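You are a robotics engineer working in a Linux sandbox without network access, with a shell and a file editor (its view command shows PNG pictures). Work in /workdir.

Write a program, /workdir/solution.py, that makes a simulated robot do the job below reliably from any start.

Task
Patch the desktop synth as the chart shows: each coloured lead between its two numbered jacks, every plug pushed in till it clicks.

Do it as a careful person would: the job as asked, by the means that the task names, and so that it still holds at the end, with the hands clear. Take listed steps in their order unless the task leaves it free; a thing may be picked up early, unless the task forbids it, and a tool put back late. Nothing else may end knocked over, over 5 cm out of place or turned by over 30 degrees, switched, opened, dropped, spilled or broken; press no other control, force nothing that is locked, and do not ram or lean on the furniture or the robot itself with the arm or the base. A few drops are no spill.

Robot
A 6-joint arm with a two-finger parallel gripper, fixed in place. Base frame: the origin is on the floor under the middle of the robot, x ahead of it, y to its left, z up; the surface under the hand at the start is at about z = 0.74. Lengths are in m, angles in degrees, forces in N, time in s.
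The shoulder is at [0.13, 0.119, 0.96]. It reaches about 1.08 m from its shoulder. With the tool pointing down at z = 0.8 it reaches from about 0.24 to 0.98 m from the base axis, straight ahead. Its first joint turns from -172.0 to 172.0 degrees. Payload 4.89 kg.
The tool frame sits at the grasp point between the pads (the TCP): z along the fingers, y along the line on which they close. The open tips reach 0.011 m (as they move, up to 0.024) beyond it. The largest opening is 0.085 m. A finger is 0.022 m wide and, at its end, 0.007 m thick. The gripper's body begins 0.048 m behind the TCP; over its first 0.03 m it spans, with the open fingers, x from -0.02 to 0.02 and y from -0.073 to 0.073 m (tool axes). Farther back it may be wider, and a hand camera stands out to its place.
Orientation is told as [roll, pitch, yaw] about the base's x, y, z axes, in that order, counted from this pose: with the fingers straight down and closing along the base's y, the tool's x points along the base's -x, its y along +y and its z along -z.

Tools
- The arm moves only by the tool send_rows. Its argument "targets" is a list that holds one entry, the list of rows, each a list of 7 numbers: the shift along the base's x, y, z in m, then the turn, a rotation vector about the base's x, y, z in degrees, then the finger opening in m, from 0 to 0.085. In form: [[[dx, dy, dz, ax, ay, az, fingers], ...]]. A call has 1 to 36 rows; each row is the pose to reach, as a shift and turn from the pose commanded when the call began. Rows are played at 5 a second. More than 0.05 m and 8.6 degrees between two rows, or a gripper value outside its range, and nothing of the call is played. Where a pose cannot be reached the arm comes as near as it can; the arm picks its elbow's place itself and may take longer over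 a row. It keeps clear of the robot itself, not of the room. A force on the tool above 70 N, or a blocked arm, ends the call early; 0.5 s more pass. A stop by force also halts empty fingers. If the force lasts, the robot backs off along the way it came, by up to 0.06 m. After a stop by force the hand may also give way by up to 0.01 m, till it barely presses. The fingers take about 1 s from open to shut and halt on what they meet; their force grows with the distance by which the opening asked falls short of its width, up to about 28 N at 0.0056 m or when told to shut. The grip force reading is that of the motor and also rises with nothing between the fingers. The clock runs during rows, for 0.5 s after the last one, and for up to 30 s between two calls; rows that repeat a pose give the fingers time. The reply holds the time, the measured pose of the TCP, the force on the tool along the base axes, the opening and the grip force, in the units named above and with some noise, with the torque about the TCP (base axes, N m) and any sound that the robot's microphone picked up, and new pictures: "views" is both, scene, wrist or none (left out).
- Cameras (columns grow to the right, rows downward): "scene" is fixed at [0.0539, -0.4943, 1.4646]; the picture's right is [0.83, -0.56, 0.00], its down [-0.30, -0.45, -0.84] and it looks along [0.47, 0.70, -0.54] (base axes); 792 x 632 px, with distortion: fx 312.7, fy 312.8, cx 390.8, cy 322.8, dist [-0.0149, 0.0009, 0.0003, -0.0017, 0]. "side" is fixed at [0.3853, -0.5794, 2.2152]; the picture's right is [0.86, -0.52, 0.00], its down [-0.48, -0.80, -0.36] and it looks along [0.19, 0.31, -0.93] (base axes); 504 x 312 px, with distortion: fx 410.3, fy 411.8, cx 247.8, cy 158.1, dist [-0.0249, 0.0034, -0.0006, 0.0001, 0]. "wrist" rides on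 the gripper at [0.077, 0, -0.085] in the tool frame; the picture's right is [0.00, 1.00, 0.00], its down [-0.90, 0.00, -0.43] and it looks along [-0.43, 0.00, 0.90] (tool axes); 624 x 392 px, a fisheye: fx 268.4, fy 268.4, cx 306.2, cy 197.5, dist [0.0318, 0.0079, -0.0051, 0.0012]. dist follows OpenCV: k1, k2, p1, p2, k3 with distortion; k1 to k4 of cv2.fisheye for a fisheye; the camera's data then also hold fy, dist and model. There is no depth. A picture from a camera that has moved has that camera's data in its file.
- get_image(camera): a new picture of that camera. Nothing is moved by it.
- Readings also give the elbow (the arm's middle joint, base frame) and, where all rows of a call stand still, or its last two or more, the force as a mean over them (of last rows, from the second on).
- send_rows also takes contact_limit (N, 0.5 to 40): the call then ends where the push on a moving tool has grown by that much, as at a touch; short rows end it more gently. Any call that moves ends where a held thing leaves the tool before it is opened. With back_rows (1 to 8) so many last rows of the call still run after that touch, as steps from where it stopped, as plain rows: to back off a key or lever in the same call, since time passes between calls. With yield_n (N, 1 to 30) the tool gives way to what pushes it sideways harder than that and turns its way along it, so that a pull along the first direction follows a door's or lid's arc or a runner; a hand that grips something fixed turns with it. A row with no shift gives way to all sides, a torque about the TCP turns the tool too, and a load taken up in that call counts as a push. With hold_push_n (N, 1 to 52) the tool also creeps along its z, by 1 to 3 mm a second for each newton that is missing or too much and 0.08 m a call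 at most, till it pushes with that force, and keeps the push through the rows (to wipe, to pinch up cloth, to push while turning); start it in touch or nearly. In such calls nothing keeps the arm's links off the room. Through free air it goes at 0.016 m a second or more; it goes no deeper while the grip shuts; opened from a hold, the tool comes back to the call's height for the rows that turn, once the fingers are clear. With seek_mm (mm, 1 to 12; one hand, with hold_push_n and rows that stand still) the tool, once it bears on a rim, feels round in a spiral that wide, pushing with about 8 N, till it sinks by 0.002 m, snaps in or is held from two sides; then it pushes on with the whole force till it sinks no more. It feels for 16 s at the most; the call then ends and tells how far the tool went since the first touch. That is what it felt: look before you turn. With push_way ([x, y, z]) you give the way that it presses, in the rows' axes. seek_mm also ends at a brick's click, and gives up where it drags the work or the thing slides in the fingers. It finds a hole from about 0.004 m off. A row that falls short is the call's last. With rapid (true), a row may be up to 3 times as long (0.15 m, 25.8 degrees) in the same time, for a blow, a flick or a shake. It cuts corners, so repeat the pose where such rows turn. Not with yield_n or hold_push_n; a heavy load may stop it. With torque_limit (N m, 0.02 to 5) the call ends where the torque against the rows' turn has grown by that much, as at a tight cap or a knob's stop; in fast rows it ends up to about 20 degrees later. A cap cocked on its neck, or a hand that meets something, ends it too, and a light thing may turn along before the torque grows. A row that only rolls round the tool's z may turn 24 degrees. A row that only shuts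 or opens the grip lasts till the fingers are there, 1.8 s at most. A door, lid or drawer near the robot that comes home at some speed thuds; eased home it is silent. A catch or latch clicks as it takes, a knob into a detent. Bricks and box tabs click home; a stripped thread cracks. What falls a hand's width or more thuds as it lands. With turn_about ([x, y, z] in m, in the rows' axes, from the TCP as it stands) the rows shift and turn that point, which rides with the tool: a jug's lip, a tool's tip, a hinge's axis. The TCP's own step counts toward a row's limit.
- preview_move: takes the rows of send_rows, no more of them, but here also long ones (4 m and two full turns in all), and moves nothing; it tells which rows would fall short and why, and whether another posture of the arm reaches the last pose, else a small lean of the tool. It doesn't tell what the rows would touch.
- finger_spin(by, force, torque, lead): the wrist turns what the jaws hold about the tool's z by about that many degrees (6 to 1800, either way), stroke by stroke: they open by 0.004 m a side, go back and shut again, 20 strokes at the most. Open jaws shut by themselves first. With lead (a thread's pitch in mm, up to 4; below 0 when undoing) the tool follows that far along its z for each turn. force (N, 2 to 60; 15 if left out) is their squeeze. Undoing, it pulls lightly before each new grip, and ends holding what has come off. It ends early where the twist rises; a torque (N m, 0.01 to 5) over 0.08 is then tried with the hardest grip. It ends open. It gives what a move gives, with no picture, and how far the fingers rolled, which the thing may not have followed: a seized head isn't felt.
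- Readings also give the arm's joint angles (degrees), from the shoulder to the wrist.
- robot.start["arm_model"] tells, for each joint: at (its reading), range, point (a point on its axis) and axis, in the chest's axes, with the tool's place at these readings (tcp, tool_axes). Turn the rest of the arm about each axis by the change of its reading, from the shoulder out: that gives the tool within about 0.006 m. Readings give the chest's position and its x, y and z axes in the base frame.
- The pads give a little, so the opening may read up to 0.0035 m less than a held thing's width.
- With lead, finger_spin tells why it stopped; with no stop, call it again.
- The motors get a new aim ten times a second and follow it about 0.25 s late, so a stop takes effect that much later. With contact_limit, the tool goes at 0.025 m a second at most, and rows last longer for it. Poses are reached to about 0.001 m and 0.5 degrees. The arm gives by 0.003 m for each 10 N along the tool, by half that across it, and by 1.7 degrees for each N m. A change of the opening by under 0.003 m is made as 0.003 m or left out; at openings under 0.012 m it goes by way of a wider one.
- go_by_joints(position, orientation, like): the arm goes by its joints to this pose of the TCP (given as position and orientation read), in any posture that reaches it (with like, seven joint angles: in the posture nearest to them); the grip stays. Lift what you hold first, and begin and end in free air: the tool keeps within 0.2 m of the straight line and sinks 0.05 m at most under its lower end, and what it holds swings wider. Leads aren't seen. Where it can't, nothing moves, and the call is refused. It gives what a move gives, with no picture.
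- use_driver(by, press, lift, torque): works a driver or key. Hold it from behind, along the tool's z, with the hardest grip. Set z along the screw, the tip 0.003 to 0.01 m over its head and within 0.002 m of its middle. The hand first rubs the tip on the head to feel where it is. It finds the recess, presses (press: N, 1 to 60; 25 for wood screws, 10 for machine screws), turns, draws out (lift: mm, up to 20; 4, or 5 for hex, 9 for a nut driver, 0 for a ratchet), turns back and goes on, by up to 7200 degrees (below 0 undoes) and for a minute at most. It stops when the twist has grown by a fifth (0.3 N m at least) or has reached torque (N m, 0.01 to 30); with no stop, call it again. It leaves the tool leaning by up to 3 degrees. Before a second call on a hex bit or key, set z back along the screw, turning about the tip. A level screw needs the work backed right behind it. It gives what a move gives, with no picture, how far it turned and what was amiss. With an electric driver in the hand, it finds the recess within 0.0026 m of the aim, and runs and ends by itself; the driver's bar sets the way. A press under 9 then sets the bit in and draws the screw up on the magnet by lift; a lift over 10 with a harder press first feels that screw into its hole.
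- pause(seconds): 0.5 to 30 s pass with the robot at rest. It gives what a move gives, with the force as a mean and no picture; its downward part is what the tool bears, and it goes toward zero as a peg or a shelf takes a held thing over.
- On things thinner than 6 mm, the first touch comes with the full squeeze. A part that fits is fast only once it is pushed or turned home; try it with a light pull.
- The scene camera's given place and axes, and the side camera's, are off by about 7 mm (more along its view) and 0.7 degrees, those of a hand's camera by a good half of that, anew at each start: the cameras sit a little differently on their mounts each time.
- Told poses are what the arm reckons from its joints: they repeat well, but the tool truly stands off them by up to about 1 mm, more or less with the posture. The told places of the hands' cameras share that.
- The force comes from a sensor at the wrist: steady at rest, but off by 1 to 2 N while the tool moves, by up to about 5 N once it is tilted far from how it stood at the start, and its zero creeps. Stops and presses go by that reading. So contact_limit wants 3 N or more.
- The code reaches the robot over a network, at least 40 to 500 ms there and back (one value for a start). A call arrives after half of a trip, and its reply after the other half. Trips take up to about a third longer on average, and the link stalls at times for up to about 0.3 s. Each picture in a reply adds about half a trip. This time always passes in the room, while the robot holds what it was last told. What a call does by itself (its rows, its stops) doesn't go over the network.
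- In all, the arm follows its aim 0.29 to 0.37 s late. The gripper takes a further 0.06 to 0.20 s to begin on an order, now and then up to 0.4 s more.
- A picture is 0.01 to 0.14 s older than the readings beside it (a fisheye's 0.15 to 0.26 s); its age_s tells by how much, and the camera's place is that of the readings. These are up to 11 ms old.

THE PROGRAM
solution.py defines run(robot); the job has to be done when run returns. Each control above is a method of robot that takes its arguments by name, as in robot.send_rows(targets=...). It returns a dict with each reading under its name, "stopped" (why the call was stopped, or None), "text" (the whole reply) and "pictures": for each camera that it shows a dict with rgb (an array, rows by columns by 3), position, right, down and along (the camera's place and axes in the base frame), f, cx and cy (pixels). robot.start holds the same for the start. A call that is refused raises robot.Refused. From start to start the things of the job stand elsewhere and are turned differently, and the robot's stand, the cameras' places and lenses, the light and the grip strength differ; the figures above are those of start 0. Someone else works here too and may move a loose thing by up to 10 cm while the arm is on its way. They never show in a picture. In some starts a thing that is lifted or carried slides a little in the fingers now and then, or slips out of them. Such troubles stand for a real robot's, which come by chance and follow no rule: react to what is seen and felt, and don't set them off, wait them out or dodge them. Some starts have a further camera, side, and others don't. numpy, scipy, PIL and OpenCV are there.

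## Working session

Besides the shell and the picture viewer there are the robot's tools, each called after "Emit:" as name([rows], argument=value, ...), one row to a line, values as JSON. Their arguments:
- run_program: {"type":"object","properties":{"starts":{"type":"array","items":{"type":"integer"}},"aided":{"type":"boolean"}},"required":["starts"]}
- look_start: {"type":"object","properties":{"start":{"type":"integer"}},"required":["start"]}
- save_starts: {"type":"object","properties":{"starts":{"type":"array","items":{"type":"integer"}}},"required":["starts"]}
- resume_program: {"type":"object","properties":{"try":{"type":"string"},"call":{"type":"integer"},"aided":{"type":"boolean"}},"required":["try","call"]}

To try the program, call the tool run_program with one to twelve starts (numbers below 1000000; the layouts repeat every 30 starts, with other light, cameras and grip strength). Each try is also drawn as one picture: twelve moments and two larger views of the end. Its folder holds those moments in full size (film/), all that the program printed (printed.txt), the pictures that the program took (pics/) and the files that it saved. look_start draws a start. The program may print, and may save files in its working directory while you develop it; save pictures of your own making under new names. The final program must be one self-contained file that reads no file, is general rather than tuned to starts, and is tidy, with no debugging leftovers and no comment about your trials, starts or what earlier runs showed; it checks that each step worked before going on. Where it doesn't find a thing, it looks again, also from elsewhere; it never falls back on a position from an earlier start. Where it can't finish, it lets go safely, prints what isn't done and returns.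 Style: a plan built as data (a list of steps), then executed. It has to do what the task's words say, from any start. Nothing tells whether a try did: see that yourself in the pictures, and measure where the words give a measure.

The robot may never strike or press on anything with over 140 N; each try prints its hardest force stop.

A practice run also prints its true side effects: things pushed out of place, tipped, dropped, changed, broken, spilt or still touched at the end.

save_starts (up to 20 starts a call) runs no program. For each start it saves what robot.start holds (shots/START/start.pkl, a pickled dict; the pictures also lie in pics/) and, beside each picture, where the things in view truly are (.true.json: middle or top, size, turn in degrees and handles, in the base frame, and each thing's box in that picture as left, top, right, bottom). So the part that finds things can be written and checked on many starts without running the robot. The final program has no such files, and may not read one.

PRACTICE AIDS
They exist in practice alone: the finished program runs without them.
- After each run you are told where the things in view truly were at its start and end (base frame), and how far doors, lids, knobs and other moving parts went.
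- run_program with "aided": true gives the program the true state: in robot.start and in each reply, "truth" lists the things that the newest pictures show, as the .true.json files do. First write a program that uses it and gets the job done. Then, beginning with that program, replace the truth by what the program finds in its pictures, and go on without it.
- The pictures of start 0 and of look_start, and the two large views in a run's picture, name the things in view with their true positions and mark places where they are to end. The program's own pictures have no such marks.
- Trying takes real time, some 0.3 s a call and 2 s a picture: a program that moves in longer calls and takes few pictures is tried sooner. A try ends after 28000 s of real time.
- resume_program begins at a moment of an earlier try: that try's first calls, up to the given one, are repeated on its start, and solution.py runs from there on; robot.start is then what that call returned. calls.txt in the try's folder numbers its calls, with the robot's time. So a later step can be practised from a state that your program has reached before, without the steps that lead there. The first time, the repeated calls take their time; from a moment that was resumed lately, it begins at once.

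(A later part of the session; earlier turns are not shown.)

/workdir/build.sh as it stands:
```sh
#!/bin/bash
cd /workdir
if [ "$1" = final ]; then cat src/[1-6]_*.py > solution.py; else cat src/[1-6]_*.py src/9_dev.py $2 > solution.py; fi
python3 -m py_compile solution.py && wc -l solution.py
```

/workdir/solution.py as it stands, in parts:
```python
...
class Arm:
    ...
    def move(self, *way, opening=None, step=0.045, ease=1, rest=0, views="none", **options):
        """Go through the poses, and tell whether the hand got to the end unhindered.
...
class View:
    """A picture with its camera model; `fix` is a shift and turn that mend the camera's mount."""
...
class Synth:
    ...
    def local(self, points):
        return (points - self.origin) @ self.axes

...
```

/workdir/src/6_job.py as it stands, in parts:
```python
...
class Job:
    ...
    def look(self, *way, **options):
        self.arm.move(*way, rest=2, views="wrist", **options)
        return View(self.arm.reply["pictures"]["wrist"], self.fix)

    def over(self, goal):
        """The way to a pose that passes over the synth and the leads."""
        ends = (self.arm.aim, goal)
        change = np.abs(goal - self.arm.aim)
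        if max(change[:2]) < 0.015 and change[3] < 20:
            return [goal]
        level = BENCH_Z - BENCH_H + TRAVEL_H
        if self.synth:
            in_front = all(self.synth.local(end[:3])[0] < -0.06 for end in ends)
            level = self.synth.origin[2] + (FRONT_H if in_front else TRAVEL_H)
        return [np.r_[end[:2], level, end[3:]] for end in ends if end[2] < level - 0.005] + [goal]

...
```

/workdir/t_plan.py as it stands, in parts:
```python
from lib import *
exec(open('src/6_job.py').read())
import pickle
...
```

View /workdir/runs/027_start41/film.png

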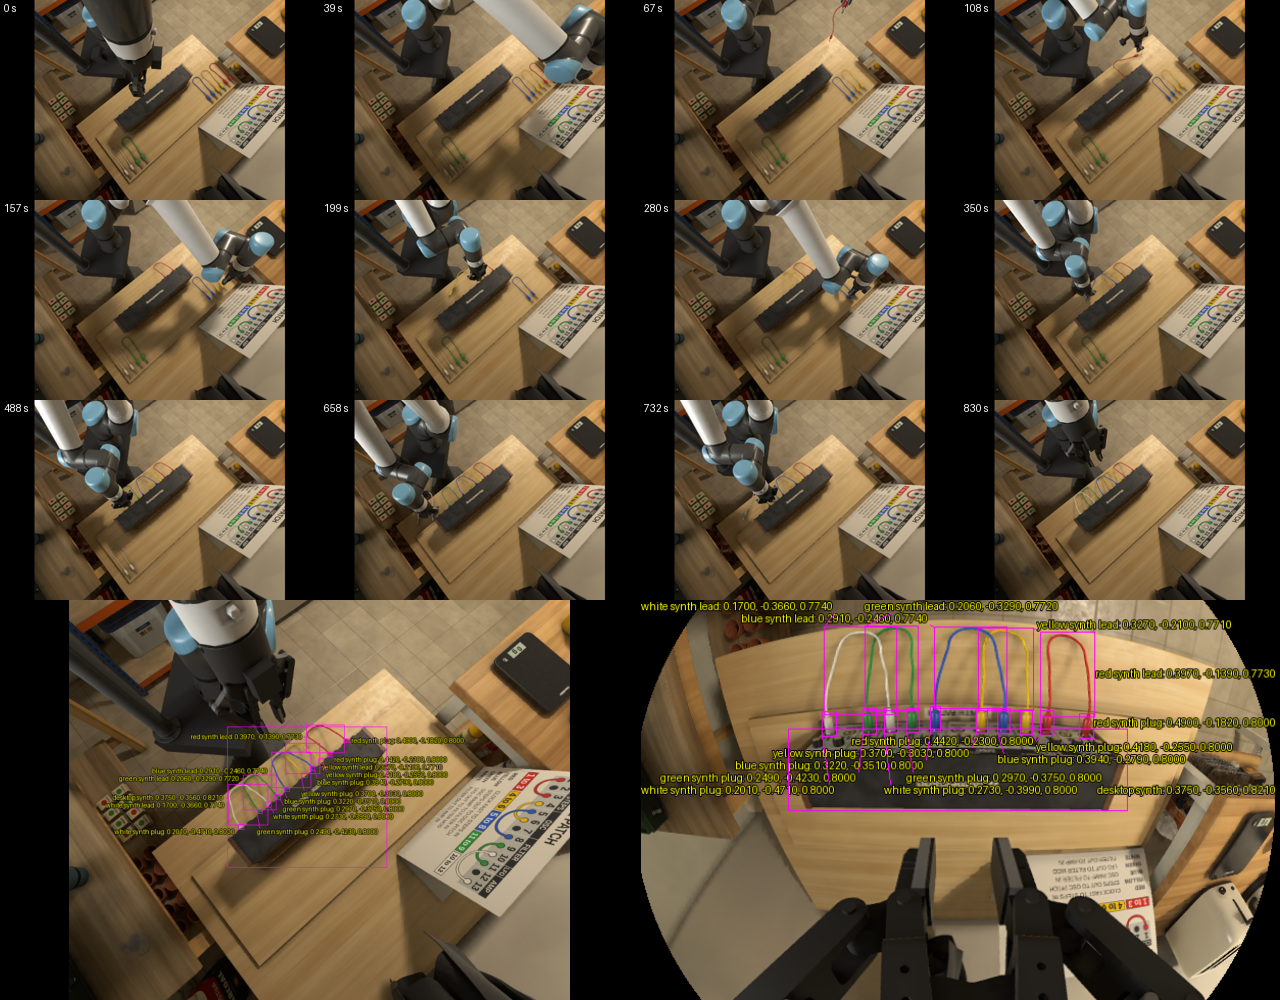

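```bash
cd /workdir && python3 - <<'E'
p='src/6_job.py'; s=open(p).read()
old='''        self.arm.move(*way, rest=2, views="wrist", **options)
        return View('''
new='''        if not self.arm.move(*way, rest=2, views="wrist", **options):
            self.arm.move(self.arm.aim, rest=2, views="wrist")
        return View('''
assert old in s; s=s.replace(old,new)
old="self.synth.local(end[:3])[0] < -0.06 for"
assert old in s; s=s.replace(old,"self.synth.local(end[:3])[0] < -0.055 for")
open(p,'w').write(s)
E
./build.sh final; awk 'length>104{print FILENAME": "FNR": "length}' solution.py; python3 -m pyflakes solution.py 2>&1 | head; python3 - <<'E'
import ast,re
s=open('/workdir/solution.py').read(); t=ast.parse(s)
names=set()
for n in ast.walk(t):
    if isinstance(n,(ast.FunctionDef,ast.ClassDef)): names.add(n.name)
for n in t.body:
    if isinstance(n,ast.Assign):
        for x in ast.walk(n.targets[0]):
            if isinstance(x,ast.Name): names.add(x.id)
    if isinstance(n,(ast.Import,ast.ImportFrom)):
        for a in n.names: names.add(a.asname or a.name)
print([n for n in names if len(re.findall(r'\b'+n+r'\b',s))<2])
E
sed -n '/def seat_pose/,/def push_home/p' src/6_job.py
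```

```text
1155 solution.py
python3.13: No module named pyflakes
['run']
    def seat_pose(self, jack):
        """The hand's pose with the held plug home in a jack, rolled as far as the reach asks."""
        poses = [self.synth.pose(self.hold.ahead - COLLAR, jack_v(jack), self.hold.above,
                                 0, self.hold.tilt, roll) for roll in range(-24, 25, 3)]
        return max(poses, key=lambda pose: min(slack(self.backed(pose, PIN + 0.016)), 0.01)
                   - 1e-5 * abs(pose[5]))

    def backed(self, pose, length):
        return shifted(pose, -length * self.synth.inward)

    def depth(self, seat):
        """How deep the held plug's pin should be in its jack, going by the hand's place."""
        return PIN - (seat - self.arm.pose)[:3] @ self.synth.inward

    def insert(self, colour, jack):
        if self.hold.tilt < TILT:
            raise Setback(f"the {colour} plug lay awkwardly and has to be put down and taken anew")
        seat = self.seat_pose(jack)
        self.carry(*self.over(shifted(self.backed(seat, PIN + 0.025), 0.04 * UP)), step=0.03)
        self.carry(shifted(self.backed(seat, PIN + 0.016), 0.008 * UP),
                   self.backed(seat, PIN + 0.009), step=0.015, rest=2)
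        found, miss = self.find_hole(seat), self.miss(seat)
        seat = shifted(seat, miss)
        if found and abs(miss[2]) > 0.0015 and self.depth(seat) < 0.012:
            seat = self.straighten(seat, np.sign(miss[2]))
        if self.depth(seat) < 0.009 or not self.pin_is_held(seat):
            self.arm.move(self.backed(self.arm.aim, self.depth(seat) + 0.015), step=0.005)
            raise Setback(f"the {colour} plug does not go into jack {jack}")
        self.seated[jack] = colour
        self.synth.origin += 0.7 * (miss @ self.synth.left) * self.synth.left
        self.push_home(jack, seat)

    def find_hole(self, seat):
        """Feel for a jack's hole with the pin; tell whether that has gone in.

        A plug that has turned in the fingers points too high or too low.  Rubbing its pin over
        the flat panel would turn it further, so the hole's funnel is found by straight probes.
        """
        depths = {}
        for rise in PROBES:
            depths[rise] = self.probe(shifted(seat, rise * UP))
            if depths[rise] > 0.006 or np.ptp(list(depths.values())) > 0.0009:
                break
        else:
            return False
        deepest = max(depths, key=depths.get)
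        if (depths[rise] if deepest == rise else self.probe(shifted(seat, deepest * UP))) < 0.006:
            self.carry(self.backed(np.r_[self.arm.aim[:3], seat[3:]], 0.001))
            self.carry(self.arm.aim, rest=5, hold_push_n=8, seek_mm=4,
                       push_way=list(self.synth.inward))
        return self.depth(seat) > 0.004

    def nudge(self, seat):
        """Push the pin lightly toward a seat; tell whether it gets as far as the jack's spring."""
        return self.carry(self.backed(seat, PIN - 0.013), step=0.0014, rest=1, contact_limit=9)

    def probe(self, seat):
        """Come up to the panel afresh, and tell how deep the pin gets."""
        if self.depth(seat) > -0.005:
            self.carry(self.backed(self.arm.aim, self.depth(seat) + 0.005),
                       self.backed(seat, PIN + 0.005), step=0.004, rest=2)
        self.nudge(seat)
        return self.depth(seat)

    def miss(self, seat):
        """How far the hole that the pin has found lies beside where it was thought to be."""
        pose, inward = self.arm.pose, self.synth.inward
        axis = hand_axes(pose) @ hand_axes(seat).T @ inward
        miss = pose[:3] + (COLLAR + PIN - self.depth(seat)) * axis - seat[:3]
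        return miss - (miss @ inward) * inward

    def straighten(self, seat, way):
        """Lean the hand about the hole till a plug that sits askew slides in; tell the new seat."""
        up = np.cross(self.synth.inward, hand_axes(seat)[:, 1])
        for _ in range(6):
            depth = self.depth(seat)
            drop = (COLLAR + PIN - depth / 2) * np.radians(LEAN)
            seat = seat + way * np.r_[-drop * up, 0, LEAN, 0]
            self.carry(self.backed(seat, PIN - depth + 0.001), rest=1, contact_limit=15)
            if self.nudge(seat) or depth > 0.011:
                break
        return seat

    def pin_is_held(self, seat):
        """Whether the pin resists being moved from side to side, as it does in a hole."""
        here, left, resistance = self.backed(seat, PIN - self.depth(seat)), self.synth.left, 0
        for side in (1, -1):
            self.carry(shifted(here, 0.002 * side * left), rest=3, contact_limit=15)
            resistance -= side * left @ self.arm.reply["wrist_force"]
        self.carry(here)
        return resistance > 3

    def push_home(self, jack, seat):
```

```bash
cd /workdir && cp solution.py v/final_b.py && rm -rf v/src_b && cp -r src v/src_b && grep -c "truth\|pickle\|open(" solution.py
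```

```text
0
```

Emit:
run_program(starts=[114,115,116,117,119,101,102,110,90,91])

```text
start 114: the program ran to its end; ended at 556 s after 248 calls; force stops 0; side effects: none; picture: runs/028_start114/film.png
truly, at the start (base frame, m): red synth lead middle [0.616, 0.308, 0.758]; red synth plug middle [0.719, 0.328, 0.762], turned -90.0 degrees; red synth plug middle [0.719, 0.288, 0.762], turned -90.0 degrees; yellow synth lead middle [0.616, 0.228, 0.758]; yellow synth plug middle [0.719, 0.248, 0.762], turned -90.0 degrees; yellow synth plug middle [0.719, 0.208, 0.762], turned -90.0 degrees; blue synth lead middle [0.616, 0.149, 0.758]; blue synth plug middle [0.719, 0.168, 0.762], turned -90.0 degrees; blue synth plug middle [0.719, 0.128, 0.762], turned -90.0 degrees; green synth lead middle [0.615, -0.424, 0.758]; green synth plug middle [0.719, -0.404, 0.762], turned -90.0 degrees; green synth plug middle [0.719, -0.444, 0.762], turned -90.0 degrees; white synth lead middle [0.615, -0.506, 0.758]; white synth plug middle [0.719, -0.486, 0.762], turned -90.0 degrees; white synth plug middle [0.719, -0.526, 0.762], turned -90.0 degrees; kitchen scale tare button middle [0.544, 0.545, 0.899], slid to -0.0 (shut 0.0, open 0.002)
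truly, at the end (base frame, m): red synth lead middle [0.363, 0.029, 0.773]; red synth plug middle [0.459, 0.064, 0.8], turned -90.0 degrees; red synth plug middle [0.459, -0.004, 0.8], turned -90.0 degrees; yellow synth lead middle [0.364, -0.071, 0.771]; yellow synth plug middle [0.459, -0.038, 0.8], turned -90.0 degrees; yellow synth plug middle [0.459, -0.106, 0.8], turned -90.0 degrees; blue synth lead middle [0.363, -0.122, 0.774]; blue synth plug middle [0.459, -0.072, 0.8], turned -90.0 degrees; blue synth plug middle [0.459, -0.174, 0.8], turned -90.0 degrees; green synth lead middle [0.363, -0.241, 0.772]; green synth plug middle [0.46, -0.208, 0.8], turned -90.0 degrees; green synth plug middle [0.46, -0.276, 0.8], turned -90.0 degrees; white synth lead middle [0.363, -0.292, 0.775]; white synth plug middle [0.459, -0.242, 0.8], turned -90.0 degrees; white synth plug middle [0.46, -0.344, 0.8], turned -90.0 degrees; desktop synth middle [0.5, -0.14, 0.821], turned -90.0 degrees
truly, parts that move: kitchen scale tare button slides from 0 (shut) to 2 (open) mm: -0 at the start, -0 to -0 on the way, -0 at the end; heated propagator warmth selector turns from 0 (shut) to 150 (open) degrees: 0 at the start, 0 to 0 on the way, 0 at the end; heated propagator lamp switch turns from 0 (shut) to 48 (open) degrees: -0 at the start, -0 to -0 on the way, -0 at the end

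start 115: the program ran to its end; ended at 549 s after 239 calls; force stops 0; side effects: none; picture: runs/028_start115/film.png
truly, at the start (base frame, m): red synth lead middle [0.599, 0.14, 0.758]; red synth plug middle [0.701, 0.162, 0.762], turned -89.0 degrees; red synth plug middle [0.702, 0.122, 0.762], turned -89.0 degrees; yellow synth lead middle [0.6, 0.06, 0.758]; yellow synth plug middle [0.703, 0.082, 0.762], turned -89.0 degrees; yellow synth plug middle [0.704, 0.042, 0.762], turned -89.0 degrees; blue synth lead middle [0.601, -0.019, 0.758]; blue synth plug middle [0.704, 0.002, 0.762], turned -89.0 degrees; blue synth plug middle [0.705, -0.038, 0.762], turned -89.0 degrees; green synth lead middle [0.611, -0.592, 0.758]; green synth plug middle [0.715, -0.57, 0.762], turned -89.0 degrees; green synth plug middle [0.715, -0.61, 0.762], turned -89.0 degrees; white synth lead middle [0.613, -0.674, 0.758]; white synth plug middle [0.716, -0.652, 0.762], turned -89.0 degrees; white synth plug middle [0.717, -0.692, 0.762], turned -89.0 degrees; desktop synth middle [0.491, -0.31, 0.821], turned -89.0 degrees
truly, at the end (base frame, m): red synth lead middle [0.366, -0.163, 0.779]; red synth plug middle [0.448, -0.175, 0.8], turned -89.0 degrees; red synth plug middle [0.447, -0.107, 0.8], turned -89.0 degrees; yellow synth lead middle [0.353, -0.243, 0.772]; yellow synth plug middle [0.449, -0.209, 0.8], turned -89.0 degrees; yellow synth plug middle [0.45, -0.277, 0.8], turned -89.0 degrees; blue synth lead middle [0.354, -0.294, 0.774]; blue synth plug middle [0.449, -0.243, 0.8], turned -89.0 degrees; blue synth plug middle [0.451, -0.345, 0.8], turned -89.0 degrees; green synth lead middle [0.356, -0.413, 0.772]; green synth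 plug middle [0.452, -0.379, 0.8], turned -89.0 degrees; green synth plug middle [0.453, -0.447, 0.8], turned -89.0 degrees; white synth lead middle [0.357, -0.463, 0.774]; white synth plug middle [0.452, -0.413, 0.8], turned -89.0 degrees; white synth plug middle [0.454, -0.515, 0.8], turned -89.0 degrees; desktop synth middle [0.491, -0.31, 0.821], turned -89.0 degrees
truly, parts that move: kitchen scale tare button slides from 0 (shut) to 2 (open) mm: -0 at the start, -0 to -0 on the way, -0 at the end; heated propagator warmth selector turns from 0 (shut) to 150 (open) degrees: 0 at the start, 0 to 0 on the way, 0 at the end

start 116: the program ran to its end; ended at 576 s after 262 calls; force stops 0; side effects: none; picture: runs/028_start116/film.png
truly, at the start (base frame, m): red synth lead middle [0.66, 0.25, 0.758]; red synth plug middle [0.763, 0.27, 0.762], turned -90.0 degrees; red synth plug middle [0.763, 0.23, 0.762], turned -90.0 degrees; yellow synth lead middle [0.66, 0.171, 0.758]; yellow synth plug middle [0.763, 0.19, 0.762], turned -90.0 degrees; yellow synth plug middle [0.763, 0.15, 0.762], turned -90.0 degrees; blue synth lead middle [0.659, 0.091, 0.758]; blue synth plug middle [0.762, 0.11, 0.762], turned -90.0 degrees; blue synth plug middle [0.762, 0.07, 0.762], turned -90.0 degrees; green synth lead middle [0.654, -0.482, 0.758]; green synth plug middle [0.758, -0.462, 0.762], turned -90.0 degrees; green synth plug middle [0.758, -0.502, 0.762], turned -90.0 degrees; white synth lead middle [0.654, -0.564, 0.758]; white synth plug middle [0.758, -0.544, 0.762], turned -90.0 degrees; white synth plug middle [0.757, -0.584, 0.762], turned -90.0 degrees; desktop synth middle [0.541, -0.197, 0.821], turned -90.0 degrees
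truly, at the end (base frame, m): red synth lead middle [0.405, -0.028, 0.774]; red synth plug middle [0.502, 0.008, 0.8], turned -90.0 degrees; red synth plug middle [0.501, -0.06, 0.8], turned -91.0 degrees; yellow synth lead middle [0.405, -0.128, 0.771]; yellow synth plug middle [0.501, -0.094, 0.8], turned -90.0 degrees; yellow synth plug middle [0.501, -0.162, 0.8], turned -90.0 degrees; blue synth lead middle [0.404, -0.177, 0.775]; blue synth plug middle [0.501, -0.128, 0.8], turned -90.0 degrees; blue synth plug middle [0.5, -0.23, 0.8], turned -90.0 degrees; green synth lead middle [0.403, -0.296, 0.772]; green synth plug middle [0.5, -0.264, 0.8], turned -90.0 degrees; green synth plug middle [0.5, -0.332, 0.8], turned -90.0 degrees; white synth lead middle [0.403, -0.348, 0.775]; white synth plug middle [0.5, -0.298, 0.8], turned -90.0 degrees; white synth plug middle [0.499, -0.4, 0.8], turned -90.0 degrees; desktop synth middle [0.542, -0.197, 0.821], turned -90.0 degrees
truly, parts that move: heated propagator lamp switch turns from 0 (shut) to 48 (open) degrees: -0 at the start, -0 to -0 on the way, -0 at the end; heated propagator warmth selector turns from 0 (shut) to 150 (open) degrees: 0 at the start, 0 to 0 on the way, 0 at the end

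start 117: the program ran to its end; ended at 578 s after 252 calls; force stops 0; side effects: none; picture: runs/028_start117/film.png
truly, at the start (base frame, m): red synth lead middle [0.65, 0.301, 0.758]; red synth plug middle [0.754, 0.322, 0.762], turned -90.0 degrees; red synth plug middle [0.754, 0.282, 0.762], turned -90.0 degrees; yellow synth lead middle [0.651, 0.222, 0.758]; yellow synth plug middle [0.754, 0.242, 0.762], turned -90.0 degrees; yellow synth plug middle [0.754, 0.202, 0.762], turned -90.0 degrees; blue synth lead middle [0.651, 0.142, 0.758]; blue synth plug middle [0.754, 0.162, 0.762], turned -90.0 degrees; blue synth plug middle [0.754, 0.122, 0.762], turned -90.0 degrees; green synth lead middle [0.653, -0.431, 0.758]; green synth plug middle [0.757, -0.41, 0.762], turned -90.0 degrees; green synth plug middle [0.757, -0.45, 0.762], turned -90.0 degrees; white synth lead middle [0.654, -0.513, 0.758]; white synth plug middle [0.757, -0.492, 0.762], turned -90.0 degrees; white synth plug middle [0.758, -0.532, 0.762], turned -90.0 degrees; desktop synth middle [0.537, -0.147, 0.821], turned -90.0 degrees
truly, at the end (base frame, m): red synth lead middle [0.399, 0.021, 0.772]; red synth plug middle [0.495, 0.057, 0.8], turned -90.0 degrees; red synth plug middle [0.495, -0.011, 0.8], turned -90.0 degrees; yellow synth lead middle [0.4, -0.078, 0.771]; yellow synth plug middle [0.496, -0.045, 0.8], turned -90.0 degrees; yellow synth plug middle [0.496, -0.113, 0.8], turned -90.0 degrees; blue synth lead middle [0.4, -0.129, 0.773]; blue synth plug middle [0.496, -0.079, 0.8], turned -90.0 degrees; blue synth plug middle [0.495, -0.181, 0.8], turned -90.0 degrees; green synth lead middle [0.4, -0.248, 0.772]; green synth plug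 middle [0.497, -0.215, 0.8], turned -90.0 degrees; green synth plug middle [0.496, -0.283, 0.8], turned -89.0 degrees; white synth lead middle [0.4, -0.299, 0.774]; white synth plug middle [0.497, -0.249, 0.8], turned -90.0 degrees; white synth plug middle [0.496, -0.351, 0.8], turned -90.0 degrees; desktop synth middle [0.537, -0.147, 0.821], turned -90.0 degrees
truly, parts that move: toaster browning dial turns from 0 (shut) to 250 (open) degrees: 100 at the start, 100 to 100 on the way, 100 at the end; heated propagator lamp switch turns from 0 (shut) to 48 (open) degrees: -0 at the start, -0 to -0 on the way, -0 at the end; heated propagator warmth selector turns from 0 (shut) to 150 (open) degrees: 0 at the start, 0 to 0 on the way, 0 at the end

start 119: the program ran to its end; ended at 582 s after 238 calls; force stops 0; side effects: none; picture: runs/028_start119/film.png
truly, at the start (base frame, m): red synth lead middle [0.612, 0.206, 0.758]; red synth plug middle [0.716, 0.225, 0.762], turned -91.0 degrees; red synth plug middle [0.715, 0.185, 0.762], turned -91.0 degrees; yellow synth lead middle [0.611, 0.127, 0.758]; yellow synth plug middle [0.715, 0.145, 0.762], turned -91.0 degrees; yellow synth plug middle [0.714, 0.105, 0.762], turned -91.0 degrees; blue synth lead middle [0.61, 0.047, 0.758]; blue synth plug middle [0.714, 0.065, 0.762], turned -91.0 degrees; blue synth plug middle [0.713, 0.025, 0.762], turned -91.0 degrees; green synth lead middle [0.602, -0.526, 0.758]; green synth plug middle [0.706, -0.507, 0.762], turned -91.0 degrees; green synth plug middle [0.706, -0.547, 0.762], turned -91.0 degrees; white synth lead middle [0.601, -0.608, 0.758]; white synth plug middle [0.705, -0.589, 0.762], turned -91.0 degrees; white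 synth plug middle [0.705, -0.629, 0.762], turned -91.0 degrees; cress seedling middle [0.25, -0.82, 0.913], turned 80.0 degrees
truly, at the end (base frame, m): red synth lead middle [0.366, -0.088, 0.779]; red synth plug middle [0.452, -0.104, 0.8], turned -91.0 degrees; red synth plug middle [0.453, -0.035, 0.8], turned -91.0 degrees; yellow synth lead middle [0.355, -0.169, 0.772]; yellow synth plug middle [0.451, -0.137, 0.8], turned -91.0 degrees; yellow synth plug middle [0.45, -0.205, 0.8], turned -91.0 degrees; blue synth lead middle [0.354, -0.22, 0.774]; blue synth plug middle [0.451, -0.172, 0.8], turned -91.0 degrees; blue synth plug middle [0.45, -0.273, 0.8], turned -91.0 degrees; green synth lead middle [0.352, -0.338, 0.772]; green synth plug middle [0.449, -0.307, 0.8], turned -91.0 degrees; green synth plug middle [0.448, -0.375, 0.8], turned -91.0 degrees; white synth lead middle [0.352, -0.389, 0.774]; white synth plug middle [0.449, -0.341, 0.8], turned -91.0 degrees; white synth plug middle [0.448, -0.444, 0.8], turned -90.0 degrees; desktop synth middle [0.491, -0.24, 0.821], turned -91.0 degrees
truly, parts that move: kitchen scale tare button slides from 0 (shut) to 2 (open) mm: -0 at the start, -0 to -0 on the way, -0 at the end; heated propagator lamp switch turns from 0 (shut) to 48 (open) degrees: -0 at the start, -0 to -0 on the way, -0 at the end; heated propagator warmth selector turns from 0 (shut) to 150 (open) degrees: 0 at the start, 0 to 0 on the way, 0 at the end

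start 101: the program ran to its end; ended at 554 s after 252 calls; force stops 0; side effects: none; picture: runs/028_start101/film.png
truly, at the start (base frame, m): red synth lead middle [0.773, -0.121, 0.758]; red synth plug middle [0.86, -0.18, 0.762], turned -135.0 degrees; red synth plug middle [0.832, -0.208, 0.762], turned -135.0 degrees; yellow synth lead middle [0.717, -0.178, 0.758]; yellow synth plug middle [0.803, -0.237, 0.762], turned -135.0 degrees; yellow synth plug middle [0.775, -0.265, 0.762], turned -135.0 degrees; blue synth lead middle [0.66, -0.234, 0.758]; blue synth plug middle [0.747, -0.293, 0.762], turned -135.0 degrees; blue synth plug middle [0.718, -0.321, 0.762], turned -135.0 degrees; green synth lead middle [0.254, -0.638, 0.758]; green synth plug middle [0.342, -0.697, 0.762], turned -135.0 degrees; green synth plug middle [0.313, -0.725, 0.762], turned -135.0 degrees; white synth lead middle [0.196, -0.696, 0.758]; white synth plug middle [0.284, -0.755, 0.762], turned -135.0 degrees; white synth plug middle [0.255, -0.783, 0.762], turned -135.0 degrees; desktop synth middle [0.374, -0.356, 0.821], turned -135.0 degrees
truly, at the end (base frame, m): red synth lead middle [0.397, -0.139, 0.772]; red synth plug middle [0.49, -0.183, 0.8], turned -135.0 degrees; red synth plug middle [0.442, -0.231, 0.8], turned -135.0 degrees; yellow synth lead middle [0.327, -0.21, 0.771]; yellow synth plug middle [0.418, -0.255, 0.8], turned -135.0 degrees; yellow synth plug middle [0.369, -0.303, 0.8], turned -135.0 degrees; blue synth lead middle [0.29, -0.246, 0.774]; blue synth plug middle [0.393, -0.279, 0.8], turned -135.0 degrees; blue synth plug middle [0.321, -0.351, 0.8], turned -135.0 degrees; green synth lead middle [0.206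, -0.329, 0.772]; green synth plug middle [0.297, -0.375, 0.8], turned -135.0 degrees; green synth plug middle [0.249, -0.423, 0.8], turned -135.0 degrees; white synth lead middle [0.17, -0.365, 0.774]; white synth plug middle [0.273, -0.399, 0.8], turned -135.0 degrees; white synth plug middle [0.201, -0.471, 0.8], turned -135.0 degrees; desktop synth middle [0.374, -0.356, 0.821], turned -135.0 degrees
truly, parts that move: kitchen scale tare button slides from 0 (shut) to 2 (open) mm: -0 at the start, -0 to -0 on the way, -0 at the end; heated propagator lamp switch turns from 0 (shut) to 48 (open) degrees: -0 at the start, -0 to -0 on the way, -0 at the end

start 102: the program ran to its end; ended at 628 s after 248 calls; force stops 0; side effects: none; picture: runs/028_start102/film.png
truly, at the start (base frame, m): red synth lead middle [0.578, 0.143, 0.758]; red synth plug middle [0.681, 0.163, 0.762], turned -90.0 degrees; red synth plug middle [0.681, 0.123, 0.762], turned -90.0 degrees; yellow synth lead middle [0.578, 0.063, 0.758]; yellow synth plug middle [0.681, 0.083, 0.762], turned -90.0 degrees; yellow synth plug middle [0.68, 0.043, 0.762], turned -90.0 degrees; blue synth lead middle [0.577, -0.016, 0.758]; blue synth plug middle [0.68, 0.003, 0.762], turned -90.0 degrees; blue synth plug middle [0.68, -0.037, 0.762], turned -90.0 degrees; green synth lead middle [0.574, -0.589, 0.758]; green synth plug middle [0.678, -0.569, 0.762], turned -90.0 degrees; green synth plug middle [0.677, -0.609, 0.762], turned -90.0 degrees; white synth lead middle [0.573, -0.671, 0.758]; white synth plug middle [0.677, -0.651, 0.762], turned -90.0 degrees; white synth plug middle [0.677, -0.691, 0.762], turned -90.0 degrees; desktop synth middle [0.46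, -0.304, 0.821], turned -90.0 degrees
truly, at the end (base frame, m): red synth lead middle [0.334, -0.153, 0.78]; red synth plug middle [0.42, -0.168, 0.8], turned -90.0 degrees; red synth plug middle [0.42, -0.1, 0.8], turned -90.0 degrees; yellow synth lead middle [0.324, -0.234, 0.771]; yellow synth plug middle [0.42, -0.202, 0.8], turned -90.0 degrees; yellow synth plug middle [0.419, -0.27, 0.8], turned -90.0 degrees; blue synth lead middle [0.323, -0.285, 0.774]; blue synth plug middle [0.42, -0.236, 0.8], turned -90.0 degrees; blue synth plug middle [0.419, -0.338, 0.8], turned -90.0 degrees; green synth lead middle [0.322, -0.404, 0.772]; green synth plug middle [0.419, -0.372, 0.8], turned -90.0 degrees; green synth plug middle [0.419, -0.44, 0.8], turned -90.0 degrees; white synth lead middle [0.323, -0.454, 0.774]; white synth plug middle [0.419, -0.406, 0.8], turned -90.0 degrees; white synth plug middle [0.418, -0.508, 0.8], turned -90.0 degrees; desktop synth middle [0.46, -0.304, 0.821], turned -90.0 degrees
truly, parts that move: kitchen scale tare button slides from 0 (shut) to 2 (open) mm: -0 at the start, -0 to -0 on the way, -0 at the end; heated propagator lamp switch turns from 0 (shut) to 48 (open) degrees: -0 at the start, -0 to -0 on the way, -0 at the end

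start 110: the program ran to its end; ended at 630 s after 262 calls; force stops 0; side effects: none; picture: runs/028_start110/film.png
truly, at the start (base frame, m): red synth lead middle [0.609, 0.156, 0.758]; red synth plug middle [0.713, 0.173, 0.762], turned -92.0 degrees; red synth plug middle [0.711, 0.133, 0.762], turned -92.0 degrees; yellow synth lead middle [0.606, 0.077, 0.758]; yellow synth plug middle [0.71, 0.093, 0.762], turned -92.0 degrees; yellow synth plug middle [0.708, 0.053, 0.762], turned -92.0 degrees; blue synth lead middle [0.603, -0.003, 0.758]; blue synth plug middle [0.707, 0.013, 0.762], turned -92.0 degrees; blue synth plug middle [0.705, -0.027, 0.762], turned -92.0 degrees; green synth lead middle [0.581, -0.575, 0.758]; green synth plug middle [0.685, -0.559, 0.762], turned -92.0 degrees; green synth plug middle [0.684, -0.599, 0.762], turned -92.0 degrees; white synth lead middle [0.578, -0.657, 0.758]; white synth plug middle [0.682, -0.641, 0.762], turned -92.0 degrees; white synth plug middle [0.681, -0.681, 0.762], turned -92.0 degrees; desktop synth middle [0.476, -0.287, 0.821], turned -92.0 degrees
truly, at the end (base frame, m): red synth lead middle [0.353, -0.131, 0.78]; red synth plug middle [0.441, -0.149, 0.8], turned -92.0 degrees; red synth plug middle [0.443, -0.081, 0.8], turned -92.0 degrees; yellow synth lead middle [0.343, -0.21, 0.772]; yellow synth plug middle [0.44, -0.183, 0.8], turned -92.0 degrees; yellow synth plug middle [0.437, -0.251, 0.8], turned -92.0 degrees; blue synth lead middle [0.34, -0.265, 0.774]; blue synth plug middle [0.438, -0.217, 0.8], turned -92.0 degrees; blue synth plug middle [0.434, -0.319, 0.8], turned -92.0 degrees; green synth lead middle [0.336, -0.384, 0.772]; green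 synth plug middle [0.433, -0.353, 0.8], turned -92.0 degrees; green synth plug middle [0.431, -0.421, 0.8], turned -92.0 degrees; white synth lead middle [0.334, -0.432, 0.775]; white synth plug middle [0.432, -0.387, 0.8], turned -92.0 degrees; white synth plug middle [0.428, -0.489, 0.8], turned -92.0 degrees; desktop synth middle [0.477, -0.287, 0.821], turned -92.0 degrees
truly, parts that move: kitchen scale tare button slides from 0 (shut) to 2 (open) mm: -0 at the start, -0 to -0 on the way, -0 at the end; heated propagator lamp switch turns from 0 (shut) to 48 (open) degrees: -0 at the start, -0 to -0 on the way, -0 at the end

start 90: the program ran to its end; ended at 585 s after 253 calls; force stops 0; side effects: none; picture: runs/028_start90/film.png
truly, at the start (base frame, m): red synth lead middle [0.666, 0.258, 0.758]; red synth plug middle [0.769, 0.278, 0.762], turned -90.0 degrees; red synth plug middle [0.769, 0.238, 0.762], turned -90.0 degrees; yellow synth lead middle [0.666, 0.178, 0.758]; yellow synth plug middle [0.769, 0.198, 0.762], turned -90.0 degrees; yellow synth plug middle [0.769, 0.158, 0.762], turned -90.0 degrees; blue synth lead middle [0.666, 0.099, 0.758]; blue synth plug middle [0.769, 0.118, 0.762], turned -90.0 degrees; blue synth plug middle [0.769, 0.078, 0.762], turned -90.0 degrees; green synth lead middle [0.665, -0.474, 0.758]; green synth plug middle [0.769, -0.454, 0.762], turned -90.0 degrees; green synth plug middle [0.769, -0.494, 0.762], turned -90.0 degrees; white synth lead middle [0.665, -0.556, 0.758]; white synth plug middle [0.769, -0.536, 0.762], turned -90.0 degrees; white synth plug middle [0.769, -0.576, 0.762], turned -90.0 degrees; desktop synth middle [0.55, -0.19, 0.821], turned -90.0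 degrees
truly, at the end (base frame, m): red synth lead middle [0.413, -0.021, 0.772]; red synth plug middle [0.509, 0.014, 0.8], turned -90.0 degrees; red synth plug middle [0.509, -0.054, 0.8], turned -90.0 degrees; yellow synth lead middle [0.414, -0.12, 0.771]; yellow synth plug middle [0.509, -0.088, 0.8], turned -90.0 degrees; yellow synth plug middle [0.509, -0.156, 0.8], turned -90.0 degrees; blue synth lead middle [0.413, -0.171, 0.774]; blue synth plug middle [0.509, -0.122, 0.8], turned -90.0 degrees; blue synth plug middle [0.508, -0.224, 0.8], turned -90.0 degrees; green synth lead middle [0.413, -0.29, 0.772]; green synth plug middle [0.509, -0.258, 0.8], turned -90.0 degrees; green synth plug middle [0.509, -0.326, 0.8], turned -90.0 degrees; white synth lead middle [0.413, -0.341, 0.774]; white synth plug middle [0.51, -0.292, 0.8], turned -90.0 degrees; white synth plug middle [0.509, -0.394, 0.8], turned -90.0 degrees; desktop synth middle [0.55, -0.19, 0.821], turned -90.0 degrees
truly, parts that move: heated propagator lamp switch turns from 0 (shut) to 48 (open) degrees: -0 at the start, -0 to -0 on the way, -0 at the end; heated propagator warmth selector turns from 0 (shut) to 150 (open) degrees: 0 at the start, 0 to 0 on the way, 0 at the end

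start 91: the program ran to its end; ended at 550 s after 238 calls; force stops 0; side effects: none; picture: runs/028_start91/film.png
truly, at the start (base frame, m): red synth lead middle [0.58, 0.187, 0.758]; red synth plug middle [0.683, 0.209, 0.762], turned -89.0 degrees; red synth plug middle [0.684, 0.169, 0.762], turned -89.0 degrees; yellow synth lead middle [0.582, 0.107, 0.758]; yellow synth plug middle [0.684, 0.129, 0.762], turned -89.0 degrees; yellow synth plug middle [0.685, 0.089, 0.762], turned -89.0 degrees; blue synth lead middle [0.583, 0.028, 0.758]; blue synth plug middle [0.686, 0.049, 0.762], turned -89.0 degrees; blue synth plug middle [0.686, 0.009, 0.762], turned -89.0 degrees; green synth lead middle [0.592, -0.545, 0.758]; green synth plug middle [0.695, -0.523, 0.762], turned -89.0 degrees; green synth plug middle [0.696, -0.563, 0.762], turned -89.0 degrees; white synth lead middle [0.593, -0.627, 0.758]; white synth plug middle [0.697, -0.605, 0.762], turned -89.0 degrees; white synth plug middle [0.697, -0.645, 0.762], turned -89.0 degrees; kitchen scale tare button middle [0.544, 0.445, 0.899], slid to -0.0 (shut 0.0, open 0.002)
truly, at the end (base frame, m): red synth lead middle [0.348, -0.115, 0.779]; red synth plug middle [0.429, -0.127, 0.8], turned -89.0 degrees; red synth plug middle [0.428, -0.059, 0.8], turned -89.0 degrees; yellow synth lead middle [0.334, -0.195, 0.771]; yellow synth plug middle [0.43, -0.161, 0.8], turned -89.0 degrees; yellow synth plug middle [0.431, -0.229, 0.8], turned -89.0 degrees; blue synth lead middle [0.335, -0.247, 0.773]; blue synth plug middle [0.43, -0.195, 0.8], turned -89.0 degrees; blue synth plug middle [0.432, -0.297, 0.8], turned -89.0 degrees; green synth lead middle [0.336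, -0.366, 0.772]; green synth plug middle [0.433, -0.331, 0.8], turned -89.0 degrees; green synth plug middle [0.434, -0.399, 0.8], turned -89.0 degrees; white synth lead middle [0.338, -0.416, 0.774]; white synth plug middle [0.433, -0.365, 0.8], turned -89.0 degrees; white synth plug middle [0.435, -0.467, 0.8], turned -89.0 degrees; desktop synth middle [0.472, -0.263, 0.821], turned -89.0 degrees
truly, parts that move: kitchen scale tare button slides from 0 (shut) to 2 (open) mm: -0 at the start, -0 to -0 on the way, -0 at the end; heated propagator lamp switch turns from 0 (shut) to 48 (open) degrees: -0 at the start, -0 to -0 on the way, -0 at the end; heated propagator warmth selector turns from 0 (shut) to 150 (open) degrees: 0 at the start, 0 to 0 on the way, 0 at the end
```

```bash
cd /workdir; cmp solution.py v/final_b.py && echo same; ls runs/028_start117; for d in runs/028_*; do echo "$d printed: [$(cat $d/printed.txt)] snaps: $(grep -c snap $d/calls.txt)"; done; tail -3 runs/028_start117/calls.txt
```

```text
same
calls.txt
film
film.png
pics
printed.txt
solution.py
runs/028_start101 printed: [] snaps: 0
runs/028_start102 printed: [] snaps: 0
runs/028_start110 printed: [] snaps: 0
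runs/028_start114 printed: [] snaps: 0
runs/028_start115 printed: [] snaps: 0
runs/028_start116 printed: [] snaps: 0
runs/028_start117 printed: [] snaps: 0
runs/028_start119 printed: [] snaps: 0
runs/028_start90 printed: [] snaps: 0
runs/028_start91 printed: [] snaps: 0
250 573.6 s send_rows
251 575.5 s send_rows
252 577.9 s send_rows
```

View /workdir/runs/028_start117/film.png

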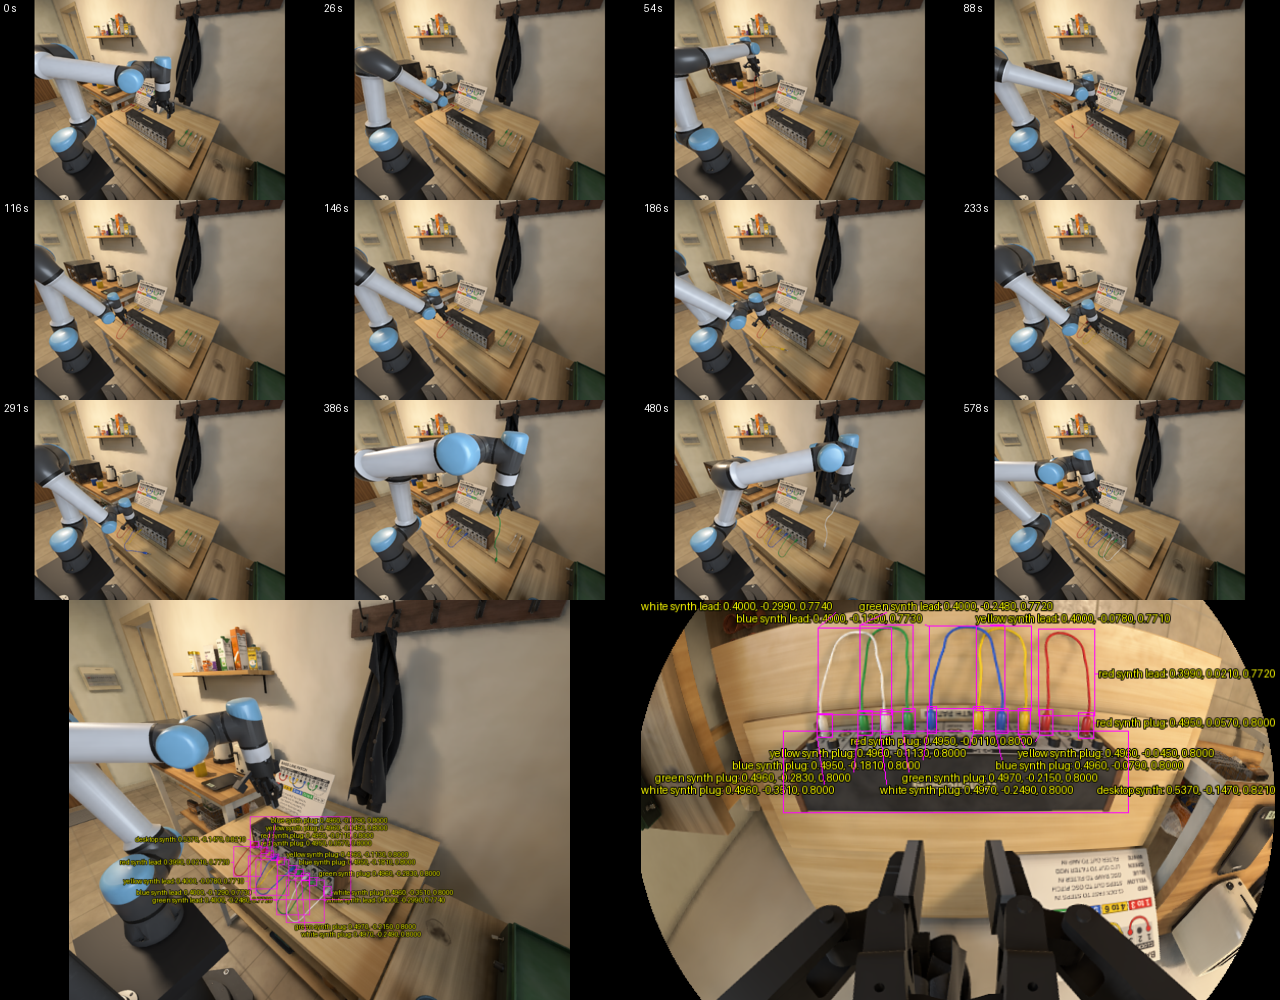

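```bash
cd /workdir && cmp solution.py v/final_b.py && echo same && wc -l solution.py && python3 -m py_compile solution.py && echo ok && ls runs | tail -15
```

```text
same
1155 solution.py
ok
027_start34
027_start36
027_start40
027_start41
027_start42
028_start101
028_start102
028_start110
028_start114
028_start115
028_start116
028_start117
028_start119
028_start90
028_start91
```

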